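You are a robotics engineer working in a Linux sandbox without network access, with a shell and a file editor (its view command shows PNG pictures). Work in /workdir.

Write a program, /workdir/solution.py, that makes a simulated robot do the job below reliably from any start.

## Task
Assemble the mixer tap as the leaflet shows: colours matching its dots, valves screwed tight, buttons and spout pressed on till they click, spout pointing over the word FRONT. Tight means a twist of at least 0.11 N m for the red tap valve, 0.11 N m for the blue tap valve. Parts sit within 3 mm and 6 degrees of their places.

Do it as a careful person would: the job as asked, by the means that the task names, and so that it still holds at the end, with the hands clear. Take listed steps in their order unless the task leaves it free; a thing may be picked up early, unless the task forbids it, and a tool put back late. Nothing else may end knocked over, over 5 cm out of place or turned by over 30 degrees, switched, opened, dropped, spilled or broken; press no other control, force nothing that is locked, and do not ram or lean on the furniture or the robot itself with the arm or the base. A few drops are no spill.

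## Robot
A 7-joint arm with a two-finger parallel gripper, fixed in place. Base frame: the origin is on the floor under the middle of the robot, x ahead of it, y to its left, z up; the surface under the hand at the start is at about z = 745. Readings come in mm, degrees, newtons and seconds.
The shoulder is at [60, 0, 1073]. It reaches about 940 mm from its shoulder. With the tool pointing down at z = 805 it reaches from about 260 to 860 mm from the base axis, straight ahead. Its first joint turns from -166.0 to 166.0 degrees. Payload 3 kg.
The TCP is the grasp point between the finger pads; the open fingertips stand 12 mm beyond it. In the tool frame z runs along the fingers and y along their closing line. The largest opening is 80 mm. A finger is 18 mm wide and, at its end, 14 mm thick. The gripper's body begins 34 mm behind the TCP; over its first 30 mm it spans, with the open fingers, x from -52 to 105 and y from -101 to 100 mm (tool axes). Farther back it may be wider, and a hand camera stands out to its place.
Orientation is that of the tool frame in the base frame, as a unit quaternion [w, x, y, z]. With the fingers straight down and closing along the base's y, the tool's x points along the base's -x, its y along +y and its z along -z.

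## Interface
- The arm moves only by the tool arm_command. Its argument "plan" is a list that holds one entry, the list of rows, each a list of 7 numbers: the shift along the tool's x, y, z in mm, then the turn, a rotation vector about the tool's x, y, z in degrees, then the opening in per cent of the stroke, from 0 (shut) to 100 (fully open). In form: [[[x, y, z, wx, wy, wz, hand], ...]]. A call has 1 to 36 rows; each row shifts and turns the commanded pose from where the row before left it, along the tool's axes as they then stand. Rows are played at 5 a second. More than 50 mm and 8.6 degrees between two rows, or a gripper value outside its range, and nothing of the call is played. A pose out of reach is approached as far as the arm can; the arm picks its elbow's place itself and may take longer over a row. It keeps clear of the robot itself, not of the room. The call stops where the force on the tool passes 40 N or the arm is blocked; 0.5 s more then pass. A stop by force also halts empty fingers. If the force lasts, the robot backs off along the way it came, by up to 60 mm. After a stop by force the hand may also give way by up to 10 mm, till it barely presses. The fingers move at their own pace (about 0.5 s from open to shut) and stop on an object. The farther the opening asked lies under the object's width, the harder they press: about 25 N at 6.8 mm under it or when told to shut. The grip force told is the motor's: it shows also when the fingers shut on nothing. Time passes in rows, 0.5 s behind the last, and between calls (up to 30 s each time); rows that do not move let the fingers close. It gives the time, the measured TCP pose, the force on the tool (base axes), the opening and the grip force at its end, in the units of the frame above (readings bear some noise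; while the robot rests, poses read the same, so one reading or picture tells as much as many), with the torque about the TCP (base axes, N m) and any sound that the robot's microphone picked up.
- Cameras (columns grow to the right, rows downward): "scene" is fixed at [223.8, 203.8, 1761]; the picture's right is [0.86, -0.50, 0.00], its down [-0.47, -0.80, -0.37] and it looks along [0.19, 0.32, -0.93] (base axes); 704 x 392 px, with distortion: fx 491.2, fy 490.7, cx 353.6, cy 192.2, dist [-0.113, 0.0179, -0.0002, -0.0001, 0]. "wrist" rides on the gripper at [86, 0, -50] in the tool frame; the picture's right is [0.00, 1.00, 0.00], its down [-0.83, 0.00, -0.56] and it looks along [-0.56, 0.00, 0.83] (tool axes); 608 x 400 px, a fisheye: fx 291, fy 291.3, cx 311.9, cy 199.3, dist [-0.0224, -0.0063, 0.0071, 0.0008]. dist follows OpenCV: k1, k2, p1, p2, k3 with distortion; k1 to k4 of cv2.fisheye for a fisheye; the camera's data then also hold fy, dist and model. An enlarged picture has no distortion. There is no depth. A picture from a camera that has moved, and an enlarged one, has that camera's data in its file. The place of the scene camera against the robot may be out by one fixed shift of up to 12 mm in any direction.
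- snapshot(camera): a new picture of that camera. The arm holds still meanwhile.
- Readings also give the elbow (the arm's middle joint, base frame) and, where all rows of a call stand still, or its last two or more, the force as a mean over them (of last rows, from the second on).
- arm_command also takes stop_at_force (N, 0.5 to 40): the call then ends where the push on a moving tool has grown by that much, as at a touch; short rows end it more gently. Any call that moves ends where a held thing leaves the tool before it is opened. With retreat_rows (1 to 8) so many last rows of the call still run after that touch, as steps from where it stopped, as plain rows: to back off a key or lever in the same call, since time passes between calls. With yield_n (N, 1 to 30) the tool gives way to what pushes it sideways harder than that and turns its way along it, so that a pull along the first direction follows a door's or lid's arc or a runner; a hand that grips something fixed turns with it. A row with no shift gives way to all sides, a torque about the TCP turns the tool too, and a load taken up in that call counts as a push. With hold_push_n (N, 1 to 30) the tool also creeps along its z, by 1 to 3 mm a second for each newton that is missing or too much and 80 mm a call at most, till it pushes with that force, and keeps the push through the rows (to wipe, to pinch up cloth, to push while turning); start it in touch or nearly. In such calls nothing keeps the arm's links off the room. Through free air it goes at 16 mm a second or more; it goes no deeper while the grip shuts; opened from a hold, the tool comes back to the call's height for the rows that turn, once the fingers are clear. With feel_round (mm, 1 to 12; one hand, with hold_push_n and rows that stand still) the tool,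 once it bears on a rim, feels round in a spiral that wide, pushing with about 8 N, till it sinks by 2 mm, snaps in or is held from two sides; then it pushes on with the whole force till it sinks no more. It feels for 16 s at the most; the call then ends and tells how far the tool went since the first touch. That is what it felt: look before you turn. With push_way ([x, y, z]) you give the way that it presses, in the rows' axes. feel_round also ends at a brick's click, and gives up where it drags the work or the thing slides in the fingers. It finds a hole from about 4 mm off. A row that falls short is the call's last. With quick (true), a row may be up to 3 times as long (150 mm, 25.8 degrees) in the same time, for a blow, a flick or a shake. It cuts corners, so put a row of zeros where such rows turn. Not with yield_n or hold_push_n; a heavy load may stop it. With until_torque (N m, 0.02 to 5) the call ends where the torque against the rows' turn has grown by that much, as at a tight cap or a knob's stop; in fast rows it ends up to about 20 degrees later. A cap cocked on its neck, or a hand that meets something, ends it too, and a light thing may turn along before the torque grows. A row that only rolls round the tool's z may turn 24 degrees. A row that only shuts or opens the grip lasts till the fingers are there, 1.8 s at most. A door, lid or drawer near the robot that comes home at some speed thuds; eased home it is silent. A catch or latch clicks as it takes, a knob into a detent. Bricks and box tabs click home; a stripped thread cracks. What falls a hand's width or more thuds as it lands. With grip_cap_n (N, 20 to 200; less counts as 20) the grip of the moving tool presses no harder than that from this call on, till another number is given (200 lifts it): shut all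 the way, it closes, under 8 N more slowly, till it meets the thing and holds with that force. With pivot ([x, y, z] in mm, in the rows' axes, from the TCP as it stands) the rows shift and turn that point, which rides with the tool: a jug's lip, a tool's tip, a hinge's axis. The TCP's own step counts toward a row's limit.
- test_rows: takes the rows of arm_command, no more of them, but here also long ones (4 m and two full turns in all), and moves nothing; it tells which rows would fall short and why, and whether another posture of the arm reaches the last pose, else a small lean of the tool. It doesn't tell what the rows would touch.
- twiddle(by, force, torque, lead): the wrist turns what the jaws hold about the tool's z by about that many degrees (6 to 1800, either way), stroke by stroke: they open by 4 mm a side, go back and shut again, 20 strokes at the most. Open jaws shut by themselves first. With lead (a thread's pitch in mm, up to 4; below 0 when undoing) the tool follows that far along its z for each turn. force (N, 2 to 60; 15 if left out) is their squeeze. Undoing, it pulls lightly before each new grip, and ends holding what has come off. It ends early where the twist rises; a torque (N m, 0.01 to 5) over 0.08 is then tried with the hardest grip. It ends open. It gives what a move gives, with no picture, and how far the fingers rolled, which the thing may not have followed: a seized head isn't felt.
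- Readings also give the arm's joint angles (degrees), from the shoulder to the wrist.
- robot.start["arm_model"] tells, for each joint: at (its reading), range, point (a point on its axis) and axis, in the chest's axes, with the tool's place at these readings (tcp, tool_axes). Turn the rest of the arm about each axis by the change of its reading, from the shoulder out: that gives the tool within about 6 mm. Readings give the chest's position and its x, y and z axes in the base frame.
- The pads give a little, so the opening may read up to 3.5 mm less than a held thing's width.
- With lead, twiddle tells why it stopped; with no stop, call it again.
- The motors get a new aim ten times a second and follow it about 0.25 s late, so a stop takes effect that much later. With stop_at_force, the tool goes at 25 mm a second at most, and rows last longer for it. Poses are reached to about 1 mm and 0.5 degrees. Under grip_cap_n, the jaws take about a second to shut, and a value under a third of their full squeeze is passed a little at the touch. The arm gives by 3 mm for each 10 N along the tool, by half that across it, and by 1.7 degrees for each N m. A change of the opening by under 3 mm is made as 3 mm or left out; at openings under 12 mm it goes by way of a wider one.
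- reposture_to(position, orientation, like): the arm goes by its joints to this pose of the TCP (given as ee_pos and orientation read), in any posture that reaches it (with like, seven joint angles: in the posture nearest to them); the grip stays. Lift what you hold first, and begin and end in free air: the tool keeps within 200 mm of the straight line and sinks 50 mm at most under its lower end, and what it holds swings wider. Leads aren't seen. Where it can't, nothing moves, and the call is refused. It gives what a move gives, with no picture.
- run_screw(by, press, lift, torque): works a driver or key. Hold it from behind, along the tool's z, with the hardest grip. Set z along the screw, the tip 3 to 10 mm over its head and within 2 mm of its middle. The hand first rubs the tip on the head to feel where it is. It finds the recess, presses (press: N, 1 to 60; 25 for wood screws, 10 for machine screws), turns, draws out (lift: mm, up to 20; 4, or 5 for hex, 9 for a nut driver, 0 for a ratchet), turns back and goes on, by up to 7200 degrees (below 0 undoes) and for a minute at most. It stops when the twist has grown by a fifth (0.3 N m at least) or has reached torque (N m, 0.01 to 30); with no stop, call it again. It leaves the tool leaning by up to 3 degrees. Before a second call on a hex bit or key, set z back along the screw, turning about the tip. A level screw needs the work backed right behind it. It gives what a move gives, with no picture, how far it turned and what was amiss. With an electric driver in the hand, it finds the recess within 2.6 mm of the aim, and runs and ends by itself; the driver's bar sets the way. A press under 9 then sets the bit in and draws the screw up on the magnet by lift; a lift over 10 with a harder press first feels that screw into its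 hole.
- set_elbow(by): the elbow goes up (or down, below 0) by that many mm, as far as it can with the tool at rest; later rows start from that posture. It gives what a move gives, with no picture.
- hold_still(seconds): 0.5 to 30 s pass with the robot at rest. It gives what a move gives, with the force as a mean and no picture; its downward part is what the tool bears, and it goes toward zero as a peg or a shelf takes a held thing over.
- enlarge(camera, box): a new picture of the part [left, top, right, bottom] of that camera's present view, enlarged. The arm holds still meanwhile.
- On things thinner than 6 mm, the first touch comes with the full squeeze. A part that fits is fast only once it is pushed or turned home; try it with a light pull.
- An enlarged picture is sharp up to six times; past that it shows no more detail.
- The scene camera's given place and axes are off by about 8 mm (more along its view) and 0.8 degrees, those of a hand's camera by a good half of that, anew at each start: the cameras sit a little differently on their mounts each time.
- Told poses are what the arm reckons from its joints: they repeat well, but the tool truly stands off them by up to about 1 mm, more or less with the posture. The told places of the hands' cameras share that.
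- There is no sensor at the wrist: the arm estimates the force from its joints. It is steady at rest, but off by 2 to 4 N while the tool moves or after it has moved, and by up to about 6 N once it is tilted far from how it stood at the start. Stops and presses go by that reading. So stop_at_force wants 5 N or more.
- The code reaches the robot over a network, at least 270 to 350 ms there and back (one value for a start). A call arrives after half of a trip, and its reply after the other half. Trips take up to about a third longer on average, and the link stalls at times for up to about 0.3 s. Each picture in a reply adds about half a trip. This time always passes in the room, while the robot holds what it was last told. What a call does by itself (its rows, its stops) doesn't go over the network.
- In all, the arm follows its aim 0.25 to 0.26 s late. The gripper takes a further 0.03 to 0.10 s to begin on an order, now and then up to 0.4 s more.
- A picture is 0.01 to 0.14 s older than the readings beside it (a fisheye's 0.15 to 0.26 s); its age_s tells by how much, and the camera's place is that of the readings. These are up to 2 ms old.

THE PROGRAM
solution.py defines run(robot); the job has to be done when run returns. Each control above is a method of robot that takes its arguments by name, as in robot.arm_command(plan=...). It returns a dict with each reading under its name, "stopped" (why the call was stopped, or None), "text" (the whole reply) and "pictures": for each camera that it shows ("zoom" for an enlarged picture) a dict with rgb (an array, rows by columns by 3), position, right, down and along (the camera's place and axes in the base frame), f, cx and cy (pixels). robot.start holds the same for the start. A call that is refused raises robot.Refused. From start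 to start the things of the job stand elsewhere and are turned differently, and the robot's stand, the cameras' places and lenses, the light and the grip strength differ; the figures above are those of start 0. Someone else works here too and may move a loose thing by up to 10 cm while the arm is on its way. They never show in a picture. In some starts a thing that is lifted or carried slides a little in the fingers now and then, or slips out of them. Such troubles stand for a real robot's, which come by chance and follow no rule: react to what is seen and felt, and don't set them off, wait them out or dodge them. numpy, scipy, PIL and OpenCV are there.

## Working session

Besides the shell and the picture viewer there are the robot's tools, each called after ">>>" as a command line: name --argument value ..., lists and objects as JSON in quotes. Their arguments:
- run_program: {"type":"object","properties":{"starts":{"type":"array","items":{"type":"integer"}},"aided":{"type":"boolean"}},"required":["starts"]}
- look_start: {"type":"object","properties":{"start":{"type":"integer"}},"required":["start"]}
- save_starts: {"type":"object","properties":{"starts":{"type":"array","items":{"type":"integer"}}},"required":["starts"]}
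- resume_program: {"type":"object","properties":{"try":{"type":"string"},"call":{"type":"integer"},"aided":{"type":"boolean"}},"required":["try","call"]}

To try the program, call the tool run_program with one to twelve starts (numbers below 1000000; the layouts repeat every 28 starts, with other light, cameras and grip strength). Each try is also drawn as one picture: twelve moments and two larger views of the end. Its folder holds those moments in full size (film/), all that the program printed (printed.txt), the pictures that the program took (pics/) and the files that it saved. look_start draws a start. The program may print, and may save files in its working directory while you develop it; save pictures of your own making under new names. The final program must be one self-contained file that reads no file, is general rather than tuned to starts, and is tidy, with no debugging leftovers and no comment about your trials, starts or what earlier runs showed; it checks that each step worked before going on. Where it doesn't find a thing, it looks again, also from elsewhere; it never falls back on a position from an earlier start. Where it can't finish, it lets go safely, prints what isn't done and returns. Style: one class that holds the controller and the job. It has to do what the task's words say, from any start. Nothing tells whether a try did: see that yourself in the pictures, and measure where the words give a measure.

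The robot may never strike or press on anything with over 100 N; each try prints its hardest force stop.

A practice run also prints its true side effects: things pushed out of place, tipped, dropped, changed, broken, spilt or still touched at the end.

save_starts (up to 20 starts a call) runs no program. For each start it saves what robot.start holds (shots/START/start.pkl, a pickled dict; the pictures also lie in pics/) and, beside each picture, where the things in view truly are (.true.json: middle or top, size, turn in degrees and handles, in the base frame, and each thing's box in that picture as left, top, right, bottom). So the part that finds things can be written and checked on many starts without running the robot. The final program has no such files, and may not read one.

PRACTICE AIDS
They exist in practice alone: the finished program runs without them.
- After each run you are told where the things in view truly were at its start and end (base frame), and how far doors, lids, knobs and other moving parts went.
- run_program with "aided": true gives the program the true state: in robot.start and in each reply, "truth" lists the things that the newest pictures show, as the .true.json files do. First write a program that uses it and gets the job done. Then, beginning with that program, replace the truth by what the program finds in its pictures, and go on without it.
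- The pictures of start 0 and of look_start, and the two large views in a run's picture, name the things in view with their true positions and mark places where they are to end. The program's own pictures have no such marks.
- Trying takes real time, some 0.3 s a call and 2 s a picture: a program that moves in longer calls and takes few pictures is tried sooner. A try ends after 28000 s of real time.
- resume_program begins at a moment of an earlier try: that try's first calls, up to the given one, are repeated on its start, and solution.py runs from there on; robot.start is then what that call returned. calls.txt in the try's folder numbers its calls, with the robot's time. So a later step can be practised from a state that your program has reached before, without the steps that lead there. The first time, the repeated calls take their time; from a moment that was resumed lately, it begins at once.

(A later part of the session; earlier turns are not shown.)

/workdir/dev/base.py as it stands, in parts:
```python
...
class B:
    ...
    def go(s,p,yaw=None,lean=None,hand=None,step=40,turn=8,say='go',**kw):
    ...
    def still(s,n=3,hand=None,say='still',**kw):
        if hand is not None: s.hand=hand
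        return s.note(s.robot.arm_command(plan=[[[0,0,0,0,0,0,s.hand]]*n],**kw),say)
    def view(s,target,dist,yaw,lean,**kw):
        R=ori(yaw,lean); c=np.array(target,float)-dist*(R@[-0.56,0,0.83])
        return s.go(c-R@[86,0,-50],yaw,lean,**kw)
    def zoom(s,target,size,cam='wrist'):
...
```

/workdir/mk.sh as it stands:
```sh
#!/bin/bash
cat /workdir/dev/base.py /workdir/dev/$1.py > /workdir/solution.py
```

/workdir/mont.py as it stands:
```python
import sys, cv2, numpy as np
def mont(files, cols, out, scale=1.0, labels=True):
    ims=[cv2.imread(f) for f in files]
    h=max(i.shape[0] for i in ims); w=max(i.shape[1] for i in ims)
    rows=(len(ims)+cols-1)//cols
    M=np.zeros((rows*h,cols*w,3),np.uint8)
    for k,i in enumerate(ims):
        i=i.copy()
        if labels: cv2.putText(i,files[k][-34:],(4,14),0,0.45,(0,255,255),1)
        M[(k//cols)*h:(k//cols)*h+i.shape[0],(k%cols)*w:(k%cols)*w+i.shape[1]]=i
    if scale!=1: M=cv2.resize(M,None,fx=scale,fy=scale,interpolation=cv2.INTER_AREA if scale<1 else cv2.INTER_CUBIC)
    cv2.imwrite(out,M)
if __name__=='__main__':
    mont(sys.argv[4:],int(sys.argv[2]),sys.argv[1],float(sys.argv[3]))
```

View /workdir/pics/m1.png

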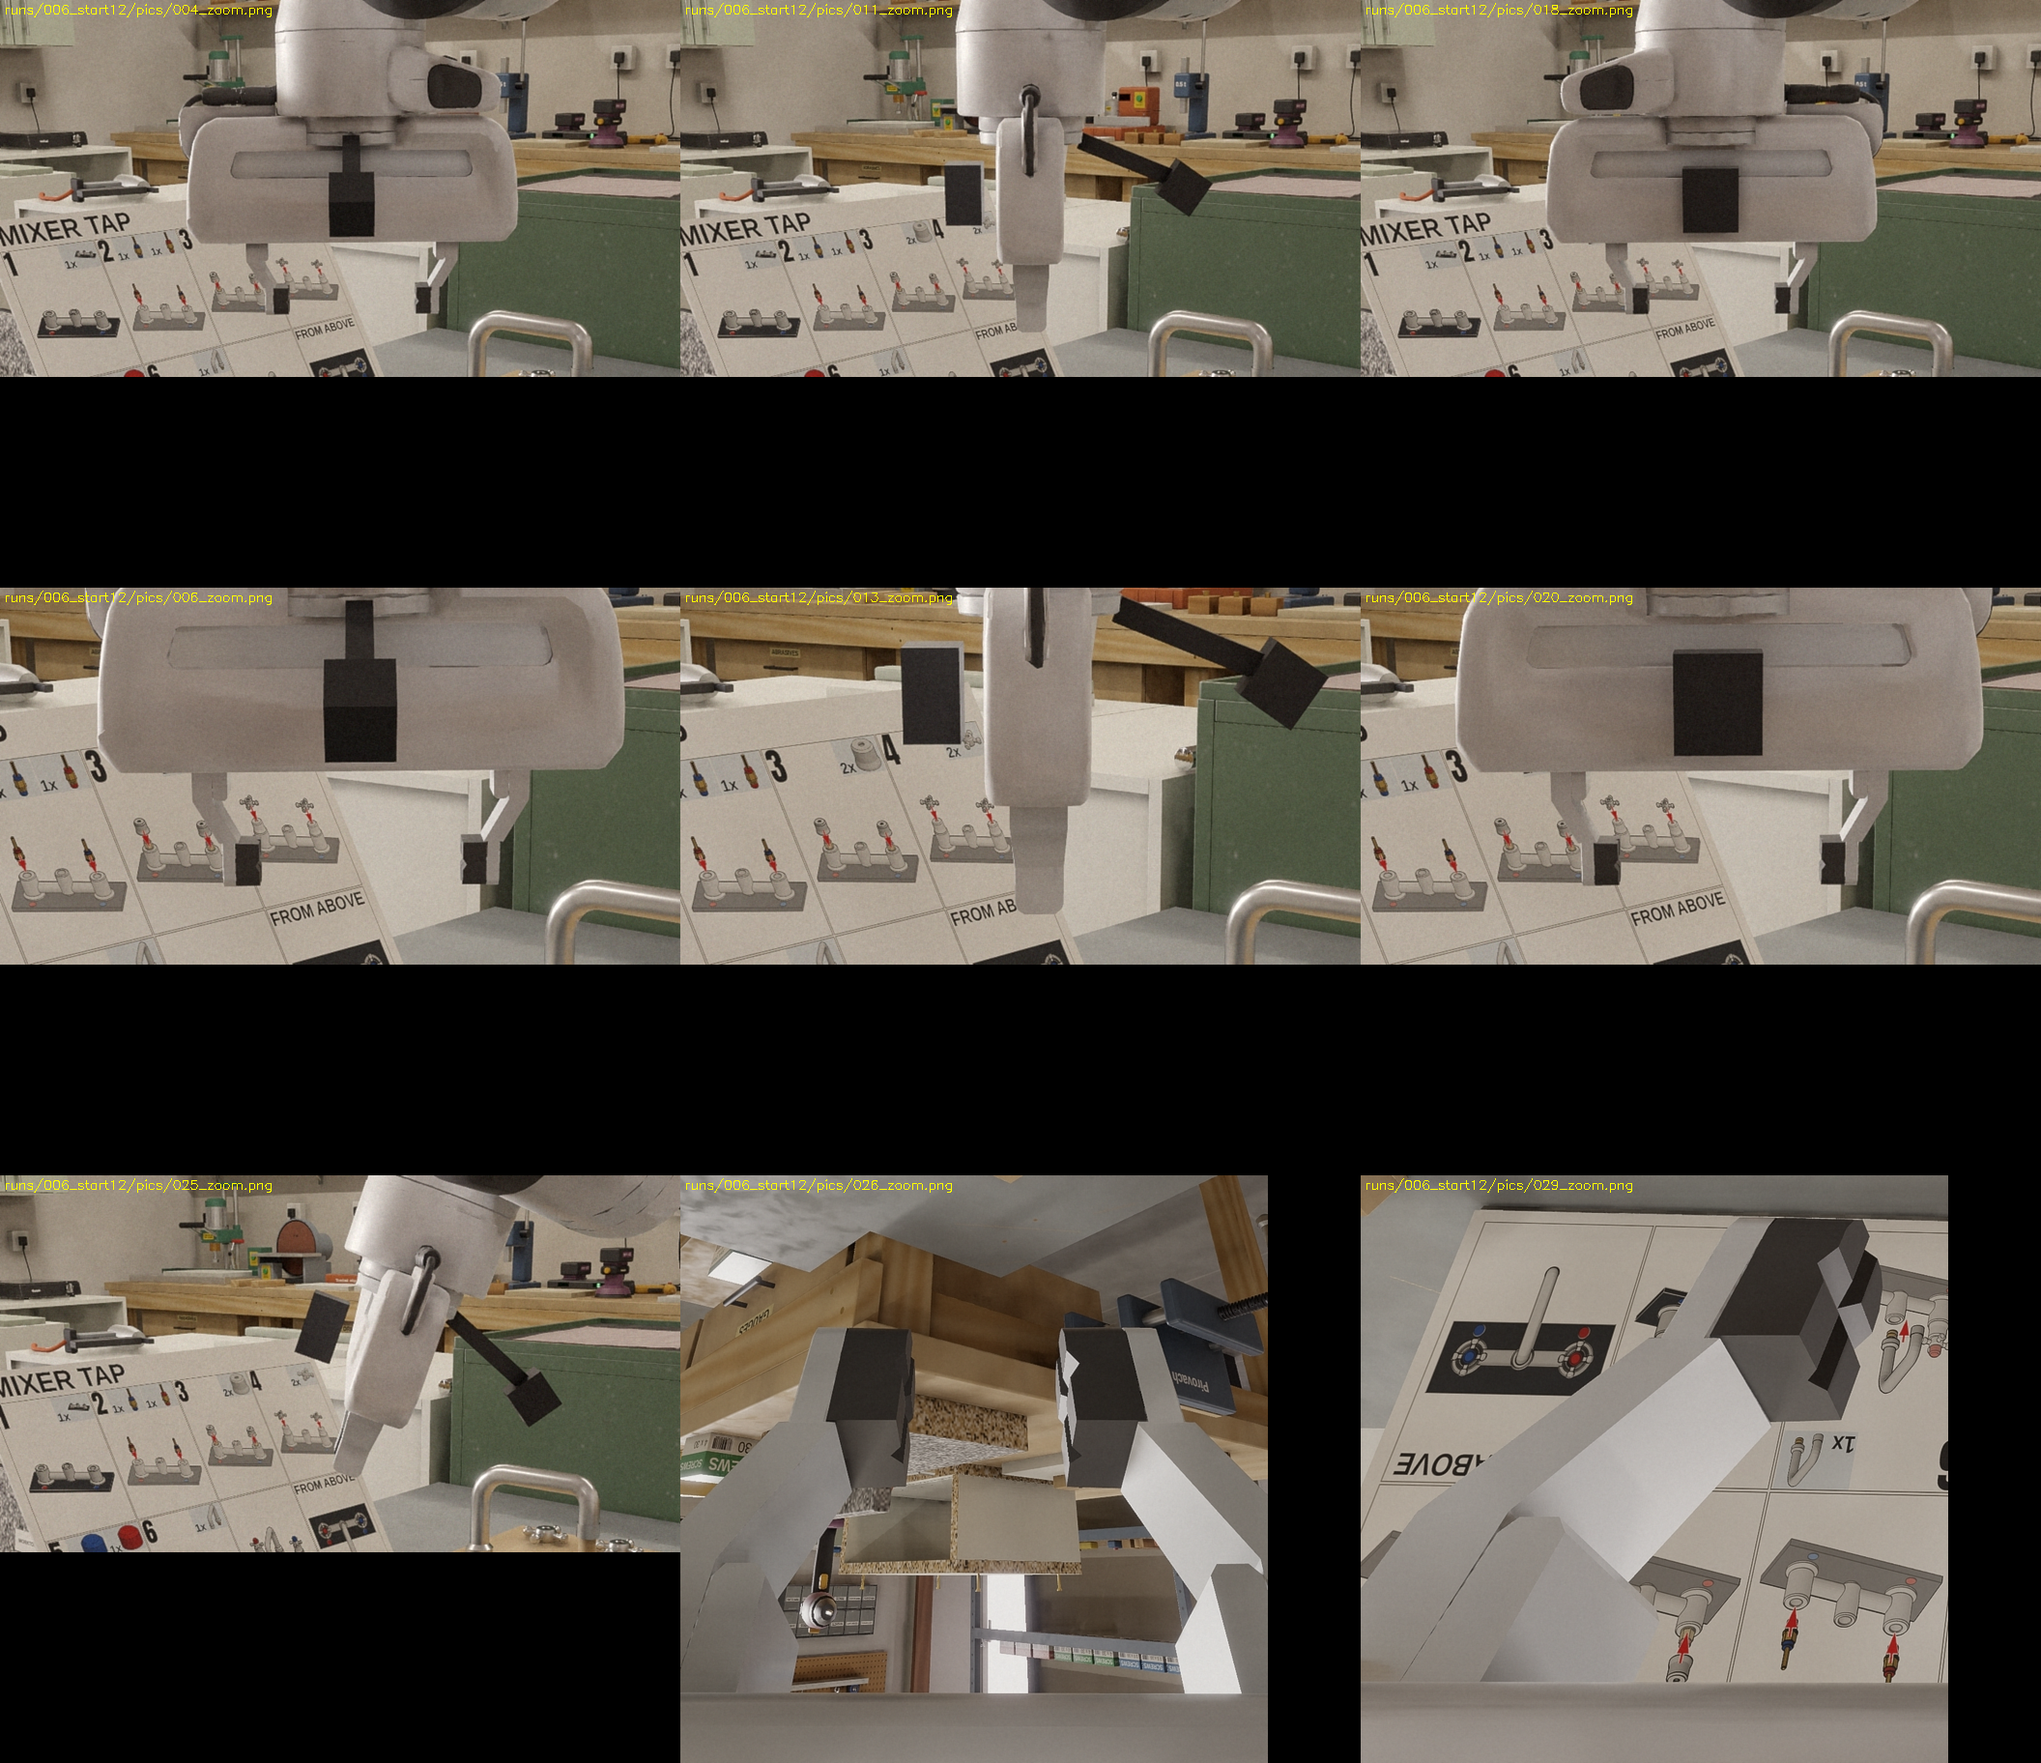

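View /workdir/pics/m2.png

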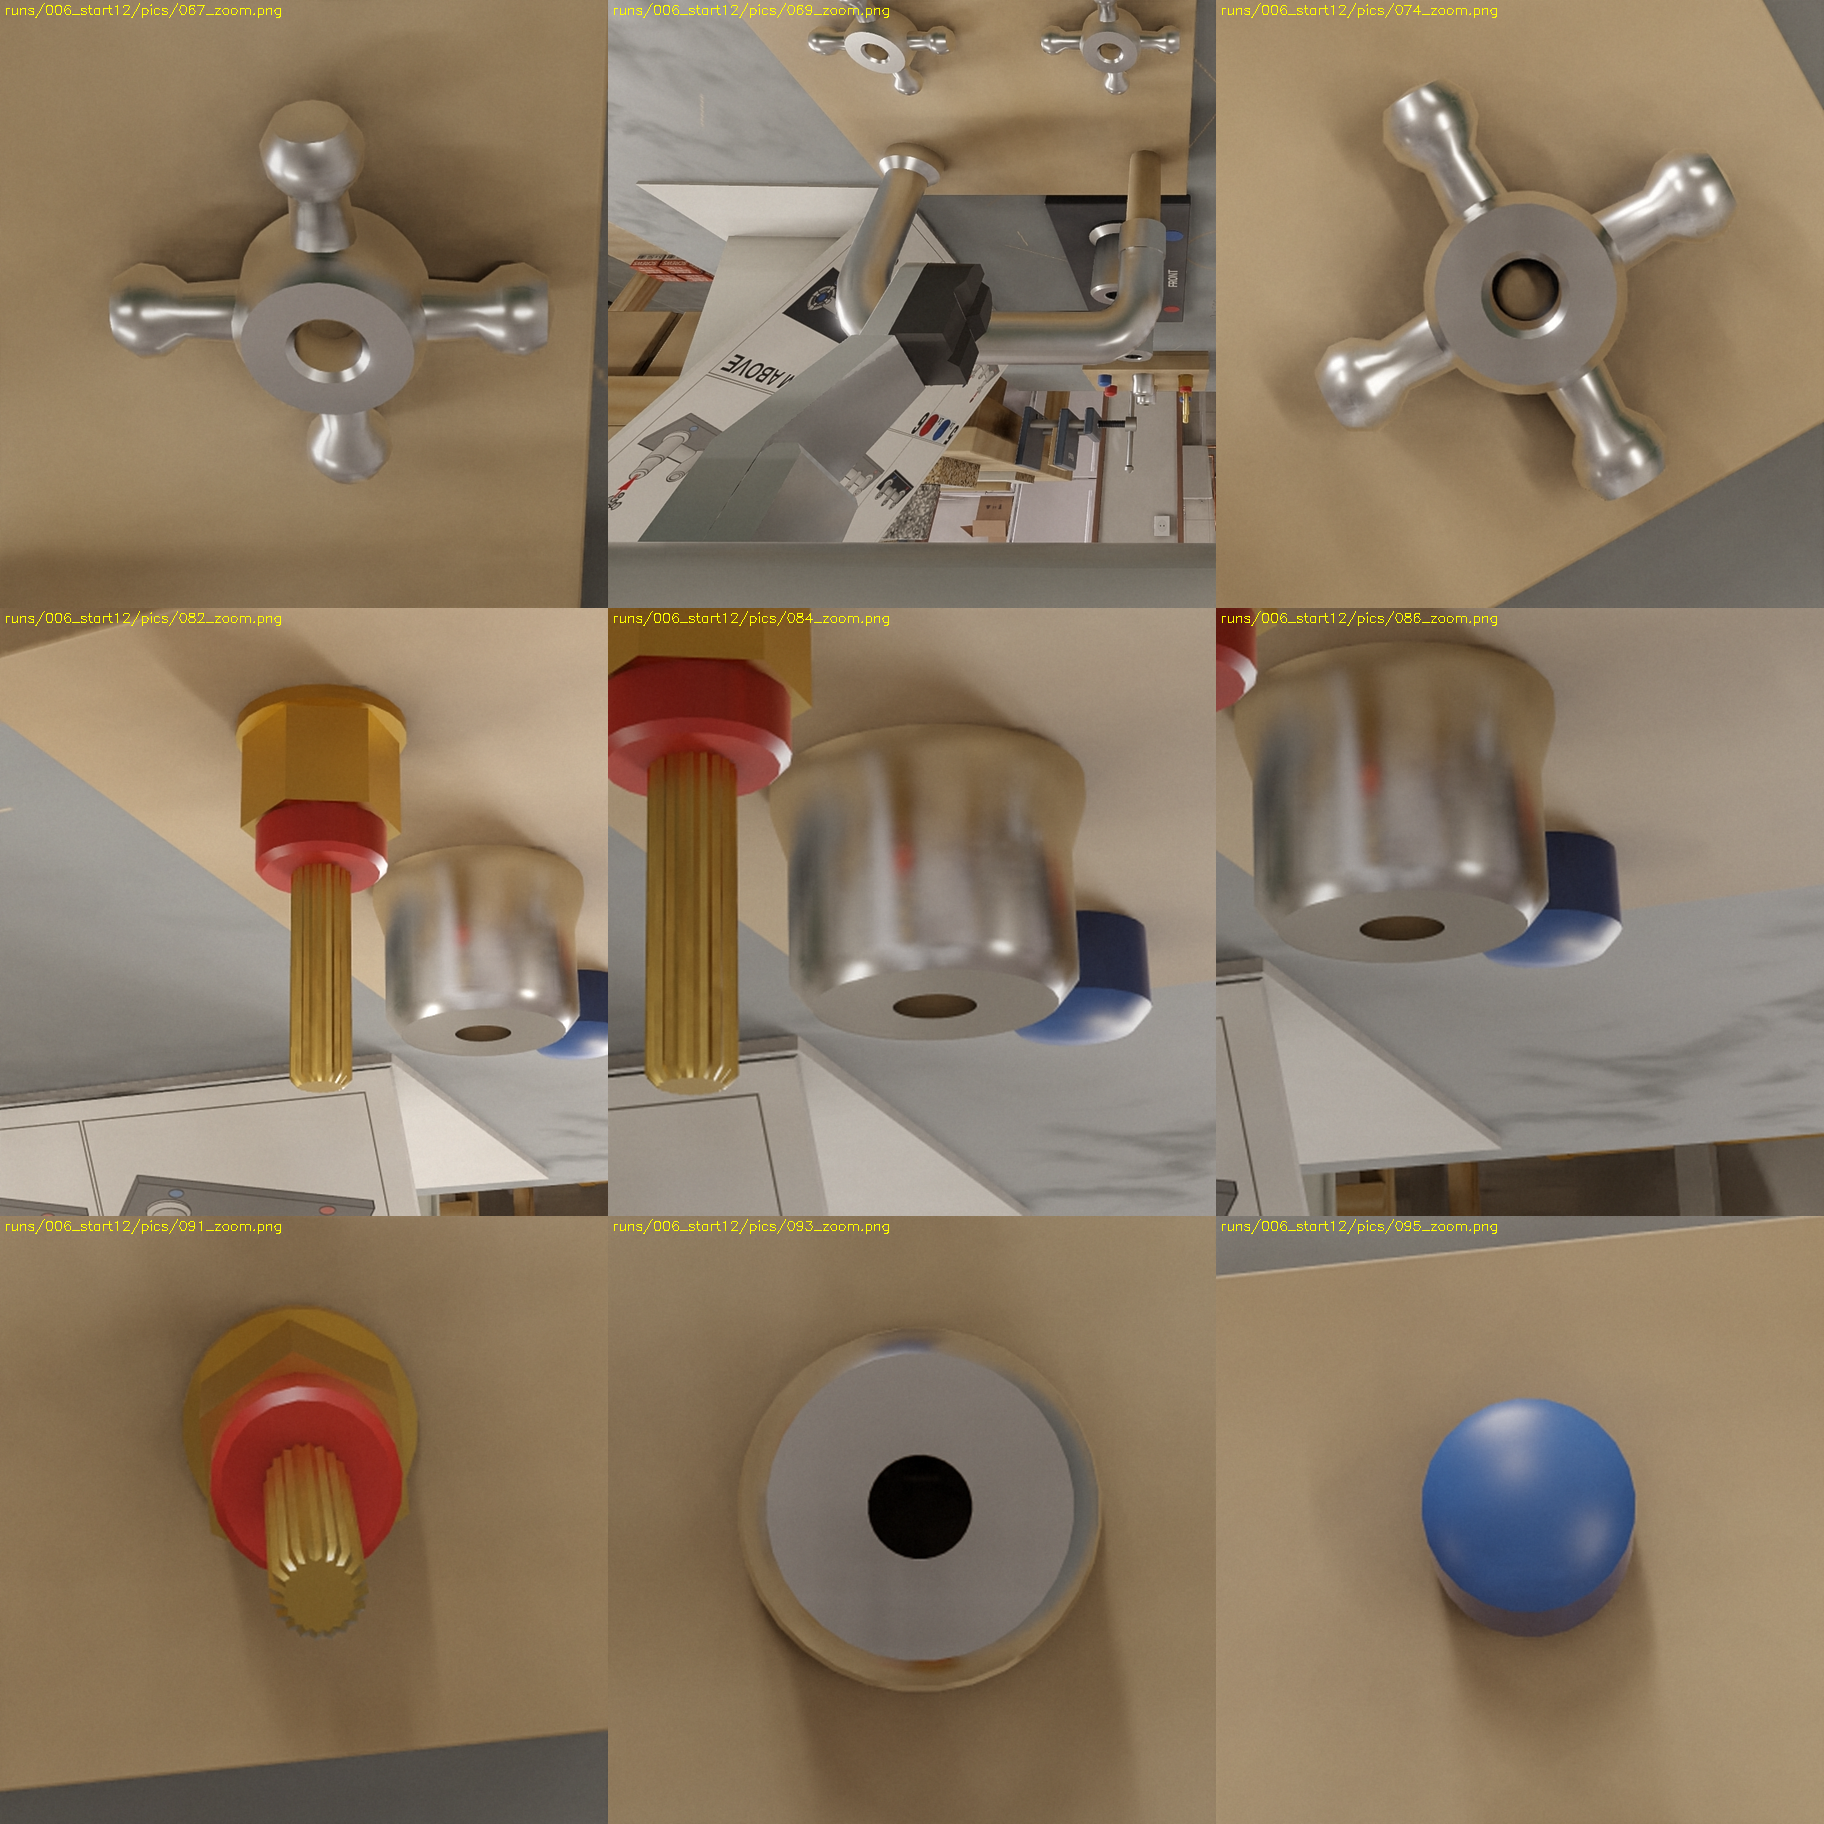

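```bash
cd /workdir; P=runs/006_start12/pics; python3 mont.py pics/m1.png 3 1 $P/{034,039,044,049,054,059}_zoom.png; cat $P/034_zoom.json; echo; cat $P/033_wrist.json; echo; grep -n -A1 'still' runs/006_start12/printed.txt | grep still | cut -c1-100 | sed -n 6,12p
```

```text
{"position": [504.3, 229.0, 1000.5], "right": [-0.7082, 0.706, -0.003], "down": [0.5826, 0.5869, 0.5623], "along": [0.3987, 0.3964, -0.827], "f": 395.0, "cx": 304.8, "cy": 305.7, "age_s": 0.163}
{"position": [504.3, 229.0, 1000.5], "right": [-0.7082, 0.706, -0.003], "down": [0.5826, 0.5868, 0.5623], "along": [0.3987, 0.3965, -0.827], "f": 291.0, "cx": 311.9, "cy": 199.3, "fy": 291.3, "dist": [-0.0224, -0.0063, 0.0071, 0.0008], "model": "fisheye", "age_s": 0.182}
24:-- still t 31.6 p [565.7, 289.9, 949.9] yl [-134.97   -0.02] F [-1.2, 0.3, -0.7] T [-0.13, 0.27, 
28:-- still t 36.2 p [512.3, 237.2, 898.7] yl [-135.23  -29.98] F [0.0, -0.1, -1.3] T [0.08, 0.12, 0
32:-- still t 41.9 p [582.1, 347.1, 958.8] yl [150.33  10.21] F [-0.6, -1.7, -0.7] T [0.1, 0.11, 0.1
36:-- still t 48.9 p [622.9, 306.1, 958.9] yl [-60.13   9.92] F [-0.3, -1.3, -0.2] T [0.2, 0.18, 0.1
40:-- still t 54.4 p [579.9, 318.3, 957.9] yl [25.01 30.07] F [0.8, -0.4, 0.4] T [0.08, 0.2, 0.17] o
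44:-- still t 58.4 p [661.7, 357.1, 950.7] yl [24.96 -0.15] F [0.6, -2.7, 0.8] T [0.15, 0.28, 0.1] o
51:-- still t 71.3 p [823.1, 61.9, 904.2] yl [-45.26 -15.82] F [-1.6, -2.1, 0.0] T [0.17, 0.05, 0.0]
```

View /workdir/pics/m1.png

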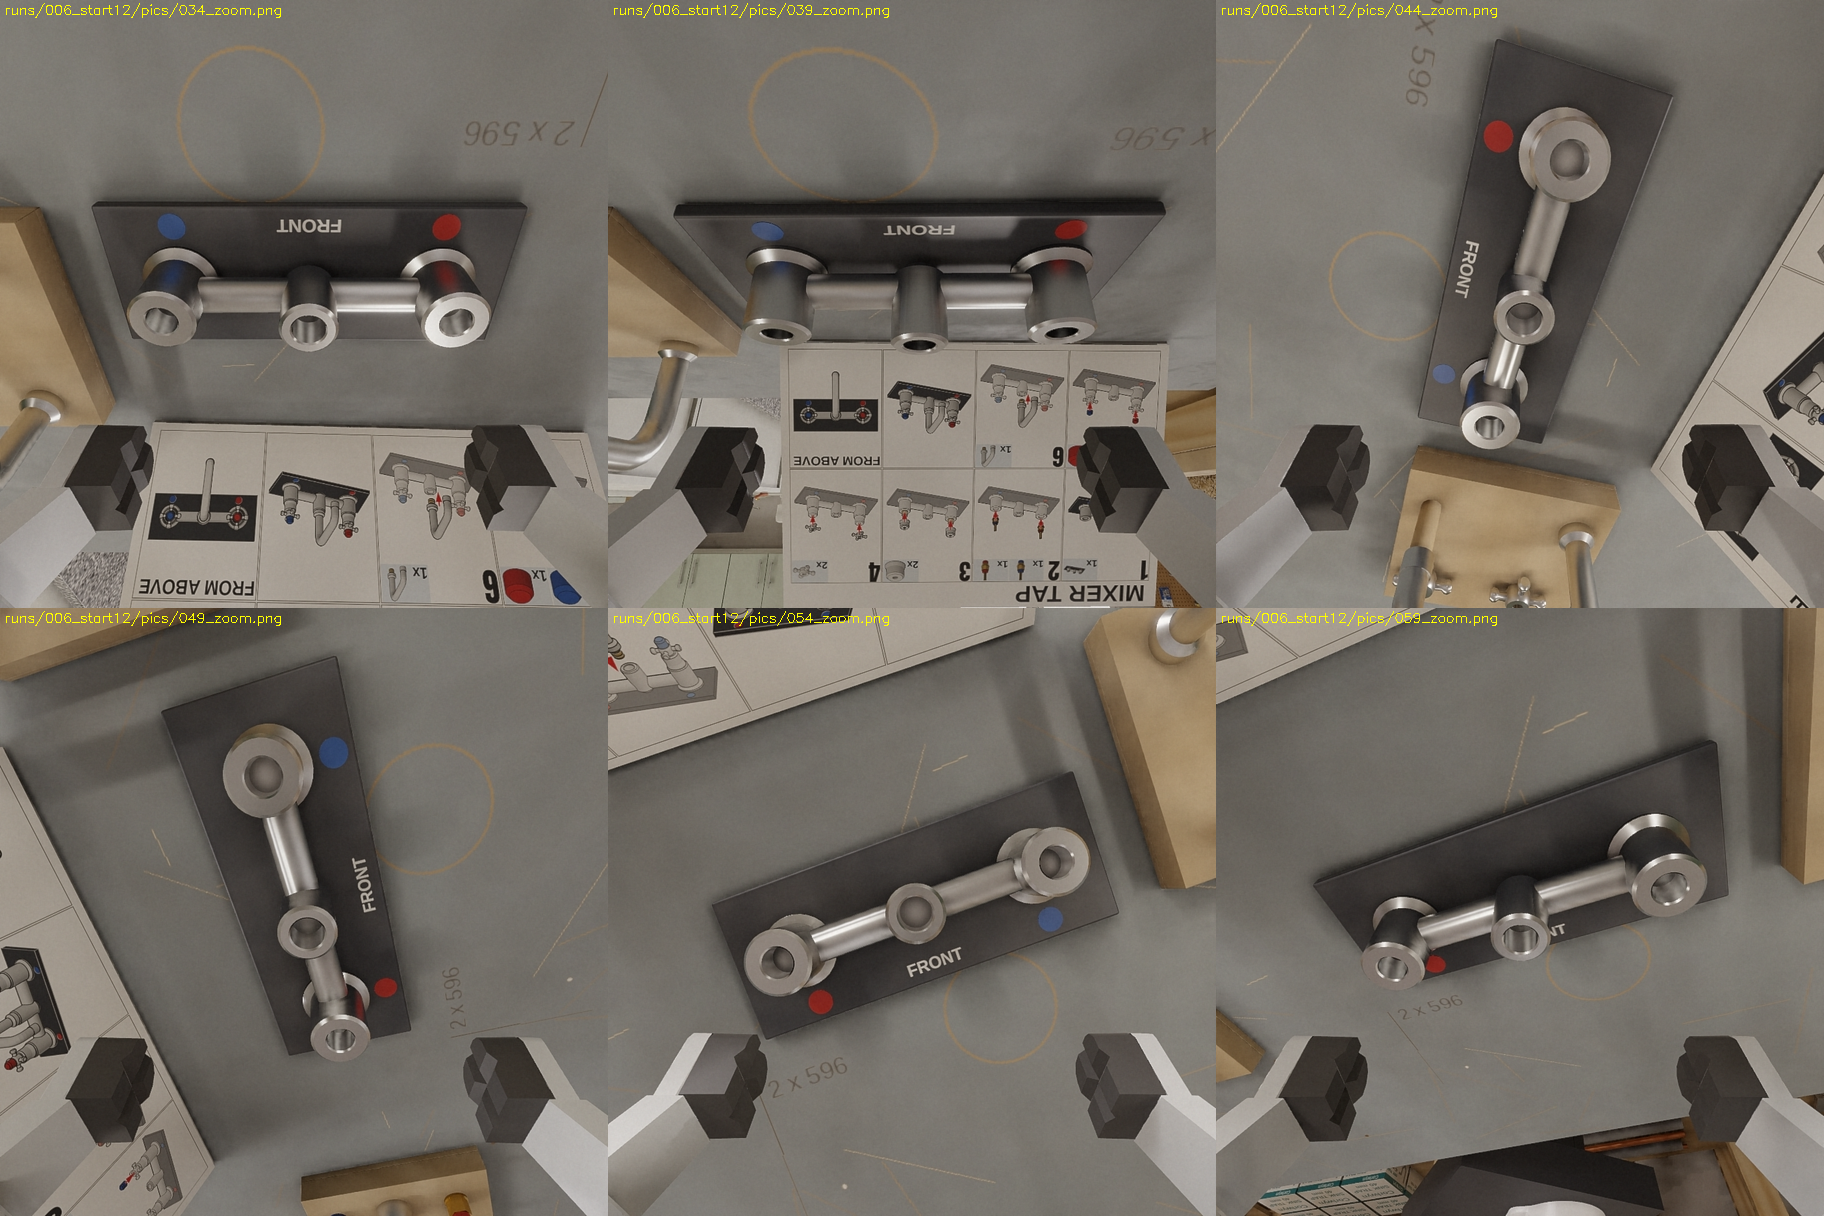

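```bash
cd /workdir; cat > dev/vis.py <<'E'
import numpy as np, cv2, json
from scipy.spatial.transform import Rotation as Rot
from scipy.optimize import least_squares
from scipy import ndimage as ndi
np.set_printoptions(precision=2,suppress=True,linewidth=170)
def load(path):
    P=json.load(open(path+'.json')); P['rgb']=cv2.imread(path+'.png')[...,::-1].copy()
    for k in ('position','right','down','along'): P[k]=np.array(P[k])
    return P
def cam(P,m):
    A=np.array([P['right'],P['down'],P['along']]).T
    U,_,V=np.linalg.svd(A); A=U@V
    return P['position']+A@m[:3], A@Rot.from_rotvec(m[3:6],degrees=True).as_matrix()
def proj(P,m,X):
    c,A=cam(P,m); v=(np.asarray(X)-c)@A
    return np.array([P['cx'],P['cy']])+P['f']*v[...,:2]/v[...,2:]
def onplane(P,m,u,z):
    c,A=cam(P,m); d=A@[(u[0]-P['cx'])/P['f'],(u[1]-P['cy'])/P['f'],1]
    return c+d*(z-c[2])/d[2]
def circle(c,r,n=64):
    a=np.linspace(0,2*np.pi,n,endpoint=False)
    return np.array(c)+r*np.stack([np.cos(a),np.sin(a),0*a],1)
def edge_along(img,u,n,w=3.0):
    t=np.arange(-w,w+.01,.25)
    pts=u[:,None,:]+t[None,:,None]*n[:,None,:]
    prof=np.stack([ndi.map_coordinates(img[...,k],[pts[...,1],pts[...,0]],order=1) for k in range(img.shape[2])],-1)
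    g=np.linalg.norm(ndi.gaussian_filter1d(prof,3,axis=1,order=1,mode='nearest'),axis=-1)
    k=g[:,1:-1].argmax(1)+1; i=np.arange(len(k))
    a,b,c=g[i,k-1],g[i,k],g[i,k+1]
    off=np.clip(0.5*(a-c)/np.minimum(a-2*b+c,-1e-9),-1,1)
    return u+(t[k]+off*.25)[:,None]*n, b
def normals(u):
    d=np.roll(u,-1,0)-np.roll(u,1,0); n=np.stack([d[:,1],-d[:,0]],1); return n/np.linalg.norm(n,axis=1,keepdims=True)
E
cat > dev/cal1.py <<'E'
from vis import *
D='/workdir/runs/006_start12/pics/'
Ps=[load(D+f'{k:03d}_zoom') for k in (34,39,44,49,54)]
ex=np.array([1,-1,0])/2**.5; ey=np.array([1,1,0])/2**.5
c0=np.array([608,332,753.])
m=np.zeros(6)
obs=[]
for P in Ps:
    im=P['rgb'].astype(float); o=[]
    for s,ch in ((-1,im[...,0]-im[...,1]),(1,im[...,2]-im[...,0])):
        u=proj(P,m,c0+s*90*ex-40*ey)
        lab,n=ndi.label(ch>45)
        cs=ndi.center_of_mass(ch>45,lab,range(1,n+1)); sz=ndi.sum(ch>45,lab,range(1,n+1))
        k=min([k for k in range(n) if sz[k]>150],key=lambda k:np.hypot(cs[k][1]-u[0],cs[k][0]-u[1]))
        o.append(np.array(cs[k][::-1]))
    obs.append(o)
def res(x):
    return np.concatenate([(proj(P,x[:6],x[6:12].reshape(2,3))-np.array(o)).ravel() for P,o in zip(Ps,obs)])
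x=np.r_[m,c0-90*ex-40*ey,c0+90*ex-40*ey]
r=least_squares(res,x); x=r.x; print(x,r.fun)
for it in range(3):
    E=[]
    for i,P in enumerate(Ps):
        for j in range(2):
            u=proj(P,x[:6],circle(x[6+3*j:9+3*j],9 if it==0 else x[12])); n=normals(u); e,w=edge_along(P['rgb'].astype(float),u,n); E.append((i,j,e,n))
    def res2(x):
        return np.concatenate([((proj(Ps[i],x[:6],circle(x[6+3*j:9+3*j],x[12]))-e)*n).sum(1) for i,j,e,n in E])
    r=least_squares(res2,np.r_[x[:12],9],loss='soft_l1',f_scale=.3); x=r.x
    print(x,r.fun.std(), np.linalg.norm(x[6:9]-x[9:12]))
mid=(x[6:9]+x[9:12])/2
print(mid@ey,mid@ex,np.degrees(np.arctan2(*(x[9:11]-x[6:8])[::-1])))
np.save('/workdir/dev/m12.npy',x)
for i,j,e,n in E:
    f=((proj(Ps[i],x[:6],circle(x[6+3*j:9+3*j],x[12]))-e)*n).sum(1)
    print(i,j,np.linalg.lstsq(np.c_[n,np.ones(len(n))],f,rcond=None)[0])
E
cd dev; python3 cal1.py
```

```text
Traceback (most recent call last):
  File "/workdir/dev/cal1.py", line 14, in <module>
    k=min([k for k in range(n) if sz[k]>150],key=lambda k:np.hypot(cs[k][1]-u[0],cs[k][0]-u[1]))
ValueError: min() iterable argument is empty
```

```bash
cd /workdir/dev; sed -i 's/ch>45/ch>28/g' cal1.py; python3 cal1.py
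```

```text
[ -1.01   2.62  -6.28  -0.02   0.01  -0.62 511.4  367.28 757.04 643.62 237.99 757.63] [-0.04 -0.35  0.08 -0.15 -0.15  0.28 -0.24 -0.05  0.17 -0.21  0.29  0.23 -0.02 -0.16 -0.02  0.25 -0.03  0.04  0.03  0.13]
[ -0.95   2.71  -5.32   0.01  -0.01  -0.56 511.91 367.22 757.44 643.51 238.37 758.05   9.22] 0.25813724004959226 184.17552735760526
[ -0.96   2.71  -5.31   0.01  -0.01  -0.56 511.92 367.24 757.43 643.49 238.37 758.04   9.22] 0.253926368217147 184.16809098288454
[ -0.96   2.71  -5.32   0.01  -0.01  -0.56 511.91 367.24 757.43 643.5  238.37 758.04   9.22] 0.2540228098081993 184.17959376466314
622.6126659134602 194.3856911239022 -44.40315830071022
0 0 [-0.06 -0.37  0.06]
0 1 [ 0.05 -0.15 -0.05]
1 0 [-0.27  0.39  0.09]
1 1 [-0.19 -0.03 -0.11]
2 0 [ 0.17 -0.15  0.06]
2 1 [ 0.37  0.14 -0.14]
3 0 [-0.01 -0.14  0.08]
3 1 [-0.1   0.12 -0.02]
4 0 [-0.08  0.09  0.08]
4 1 [0.08 0.21 0.01]
```

```bash
cd /workdir/dev; cat > cal2.py <<'E'
from vis import *
import vis
D='/workdir/runs/006_start12/pics/'
Ps=[load(D+f'{k:03d}_zoom') for k in (34,39,44,49,54,59)]
x0=np.load('m12.npy')
# params
names=dict(m0=x0[0],m1=x0[1],m2=x0[2],m3=0,m4=0,m5=x0[5],f=0,bx=608,by=332,yaw=-44.5,dx=92,dy=-42,dz=757,dr=9.2,cx=92,cz=807,ro=20,ri=11,mz=815,mo=16,mi=12)
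keys=list(names); x=np.array([names[k] for k in keys],float)
def feats(g):
    a=np.radians(g['yaw']); ex=np.array([np.cos(a),np.sin(a),0]); ey=np.array([-np.sin(a),np.cos(a),0]); c=np.array([g['bx'],g['by'],0]); Z=np.array([0,0,1.])
    F=[]
    for s in (-1,1):
        F.append(circle(c+s*g['dx']*ex+g['dy']*ey+g['dz']*Z,g['dr']))
        F.append(circle(c+s*g['cx']*ex+g['cz']*Z,g['ro']))
        F.append(circle(c+s*g['cx']*ex+g['cz']*Z,g['ri']))
    F.append(circle(c+g['mz']*Z,g['mo'])); F.append(circle(c+g['mz']*Z,g['mi']))
    return F
def pj(P,g,X):
    Q=dict(P); Q['f']=P['f']*(1+g['f']/100); return proj(Q,np.array([g[f'm{i}'] for i in range(6)]),X)
def draw(g):
    ims=[]
    for P in Ps:
        im=cv2.resize(P['rgb'][...,::-1],None,fx=2,fy=2,interpolation=cv2.INTER_CUBIC)
        U=[]
        for F in feats(g):
            u=pj(P,g,F)*2+.5; U.append(u)
            for q in u[::2]: cv2.circle(im,(int(round(q[0])),int(round(q[1]))),1,(0,255,0),-1)
        ims.append(im)
    M=np.vstack([ims[0][380:740,150:1100],ims[1][380:740,100:1050],ims[4][380:860,150:1100]])
    cv2.imwrite('/workdir/pics/m1.png',cv2.resize(M,None,fx=1.5,fy=1.5))
draw(dict(zip(keys,x)))
E
python3 cal2.py
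```

```text
(no output)
```

View /workdir/pics/m1.png

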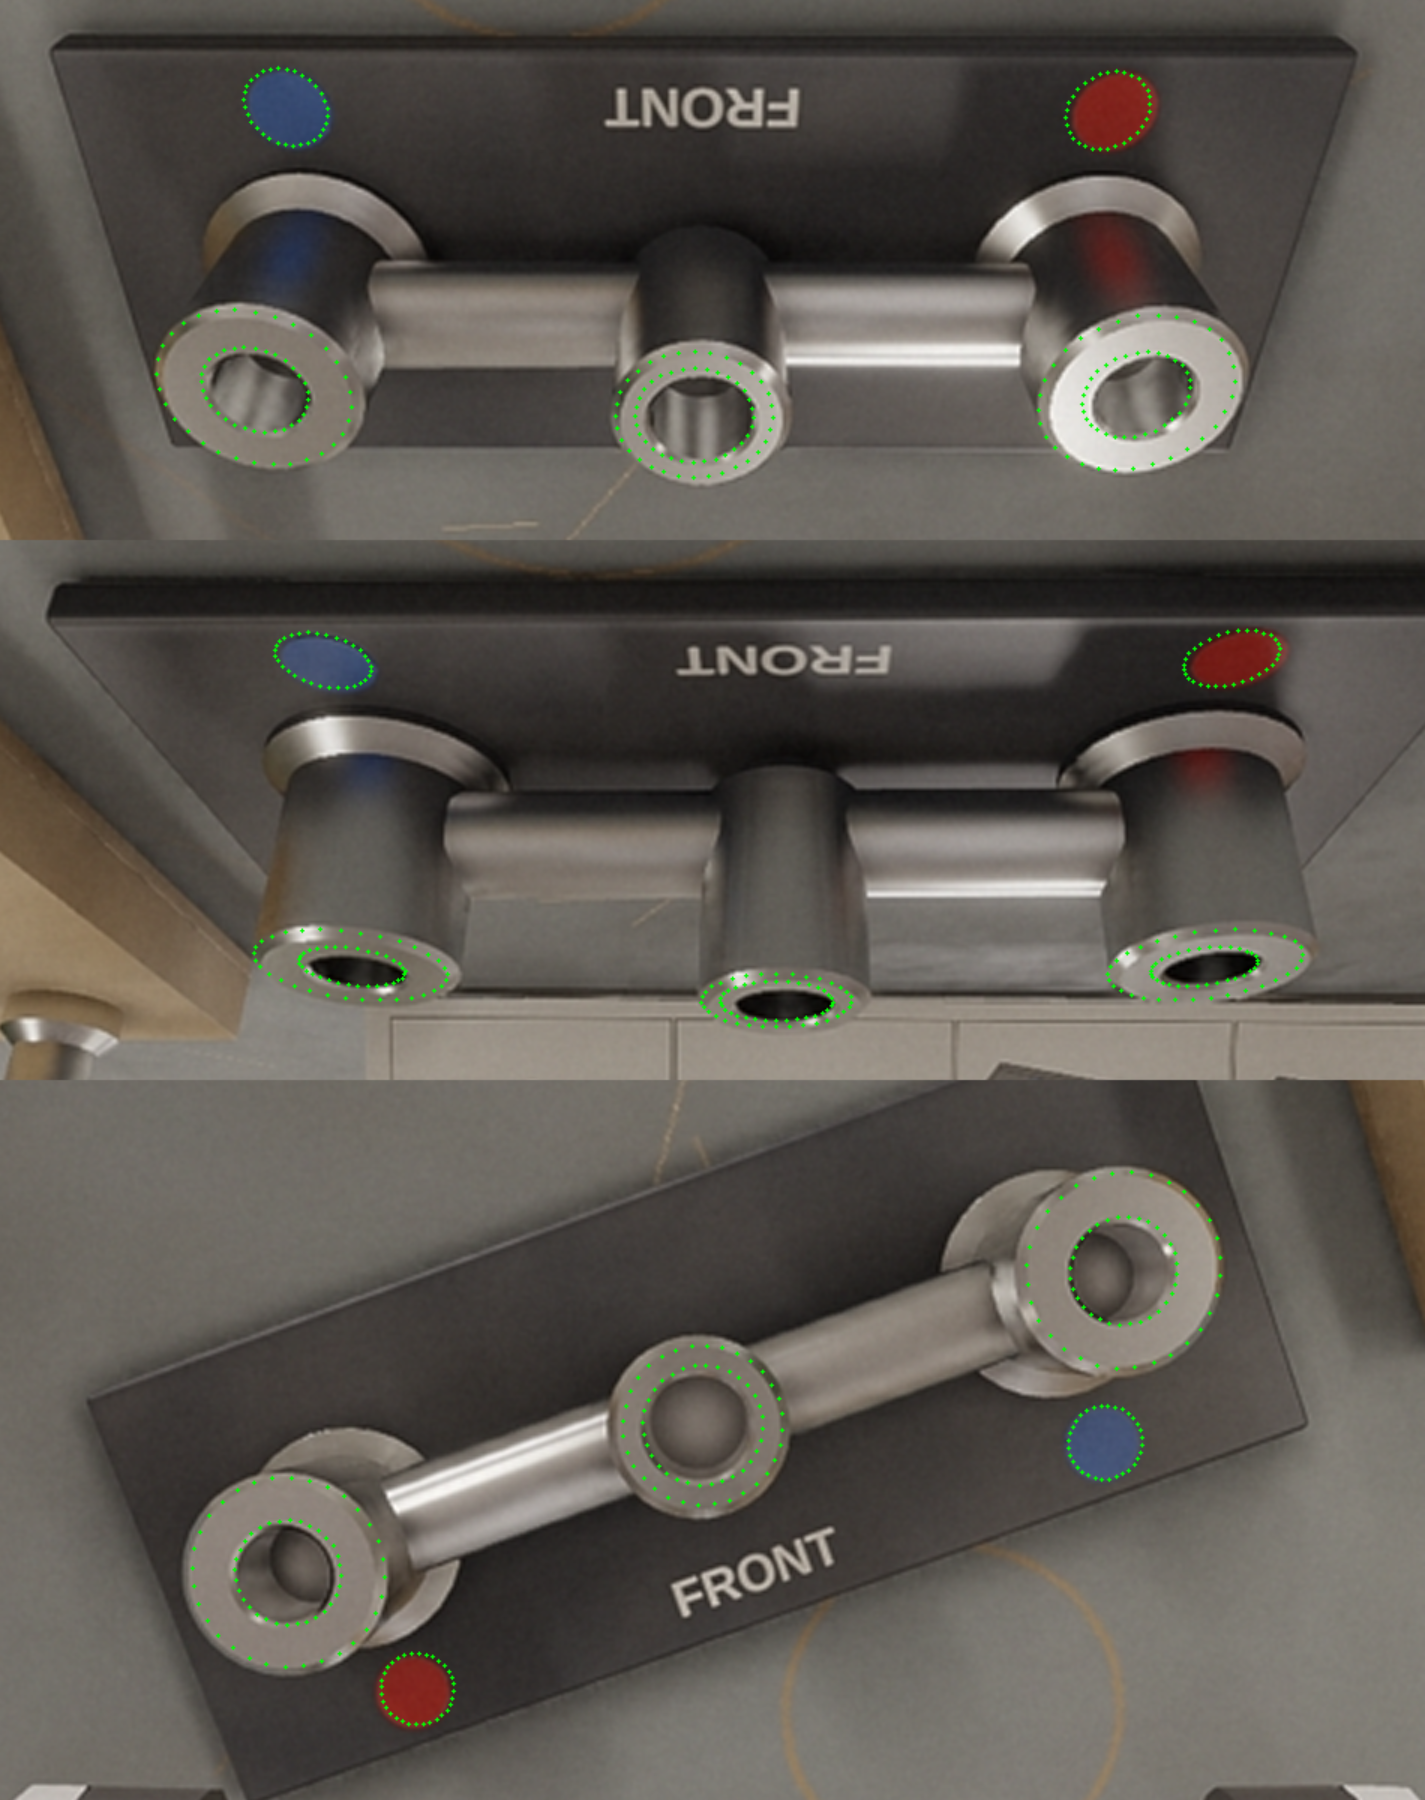

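```bash
cd /workdir/dev; cat >> cal2.py <<'E'
names.update(pl=139,pw=54,bx=607.5,by=332.5,ro=19.5,mo=16,mi=11,ri=10.3)
keys=list(names); x=np.array([names[k] for k in keys],float)
f0=feats
def feats(g):
    a=np.radians(g['yaw']); ex=np.array([np.cos(a),np.sin(a),0]); ey=np.array([-np.sin(a),np.cos(a),0]); c=np.array([g['bx'],g['by'],0]); Z=np.array([0,0,1.])
    return f0(g)
import sys
for fixf in (1,0):
  for it in range(6):
    g=dict(zip(keys,x)); E=[]
    for i,P in enumerate(Ps):
        im=P['rgb'].astype(float)
        for j,F in enumerate(feats(g)):
            if i==5 and j in (0,3): continue
            u=pj(P,g,F); n=normals(u); e,w=edge_along(im,u,n,2.0 if it<3 else 1.25); E.append((i,j,e,n,np.minimum(w/1.5,1)*(2 if j in(0,3) else 1)))
    def res(x):
        g=dict(zip(keys,x)); F=feats(g)
        return np.r_[np.concatenate([((pj(Ps[i],g,F[j])-e)*n).sum(1)*w for i,j,e,n,w in E]),g['f']*100*fixf]
    r=least_squares(res,x,loss='cauchy',f_scale=.3); x=r.x
  print({k:round(float(v),2) for k,v in zip(keys,x)},r.fun.std())
draw(dict(zip(keys,x)))
g=dict(zip(keys,x)); m=x[:6]
a=np.radians(g['yaw']); ex=np.array([np.cos(a),np.sin(a),0]); ey=np.array([-np.sin(a),np.cos(a),0]); c=np.array([g['bx'],g['by'],0])
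for u in [(90,1400),(1306,1425)]:
    uu=((u[0]/1.5+150)/2,((u[1]/1.5-720)+380)/2)
    Q=dict(Ps[4]);Q['f']*=1+g['f']/100
    p=onplane(Q,m,uu,g['dz'])-c; print(p@ex,p@ey)
np.save('m12.npy',x)
E
python3 cal2.py
```

```text
{'m0': -0.77, 'm1': 2.88, 'm2': 4.82, 'm3': 0.06, 'm4': -0.07, 'm5': -0.22, 'f': 0.0, 'bx': 607.14, 'by': 332.72, 'yaw': -44.74, 'dx': 88.53, 'dy': -40.32, 'dz': 758.91, 'dr': 8.87, 'cx': 88.54, 'cz': 807.7, 'ro': 18.68, 'ri': 10.52, 'mz': 815.21, 'mo': 15.76, 'mi': 9.94, 'pl': 139.0, 'pw': 54.0} 0.38775874970750585
{'m0': -0.79, 'm1': 2.84, 'm2': 4.95, 'm3': 0.05, 'm4': -0.07, 'm5': -0.22, 'f': 0.06, 'bx': 607.14, 'by': 332.72, 'yaw': -44.74, 'dx': 88.43, 'dy': -40.28, 'dz': 758.94, 'dr': 8.86, 'cx': 88.45, 'cz': 807.67, 'ro': 18.66, 'ri': 10.51, 'mz': 815.17, 'mo': 15.74, 'mi': 9.93, 'pl': 139.0, 'pw': 54.0} 0.3878768293573748
-135.12578384415636 51.902121136982984
135.87411765366326 -53.022071142342035
```

```bash
cd /workdir; cat > dev/e3.py <<'E'
def run(robot):
    s=B(robot)
    body=np.array([608,332,785.]); ex=np.array([1,-1,0])/2**.5; ey=np.array([1,1,0])/2**.5
    s.go([450,300,1050],215,0)
    for yaw,lean,d in [(215,0,480),(215,0,300),(215,0,190),(130,0,200),(130,10,420),(300,10,420),(300,0,200),(385,20,200),(385,20,420)]:
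        s.view(body,d,yaw,lean); s.still(2)
        s.zoom(body,290)
        s.zoom(body-91*ex-15*ey,110)
        s.zoom(body+91*ex-15*ey,110)
    s.go([600,250,1050],385,20)
    sp=np.array([795,208,825.])
    for yaw,lean,d in [(385,20,300),(315,-10,300),(270,-10,280),(200,-10,280),(135,-15,280)]:
        s.view(sp,d,yaw,lean); s.still(2)
        s.zoom(sp,220)
E
./mk.sh e3
```

```text
(no output)
```

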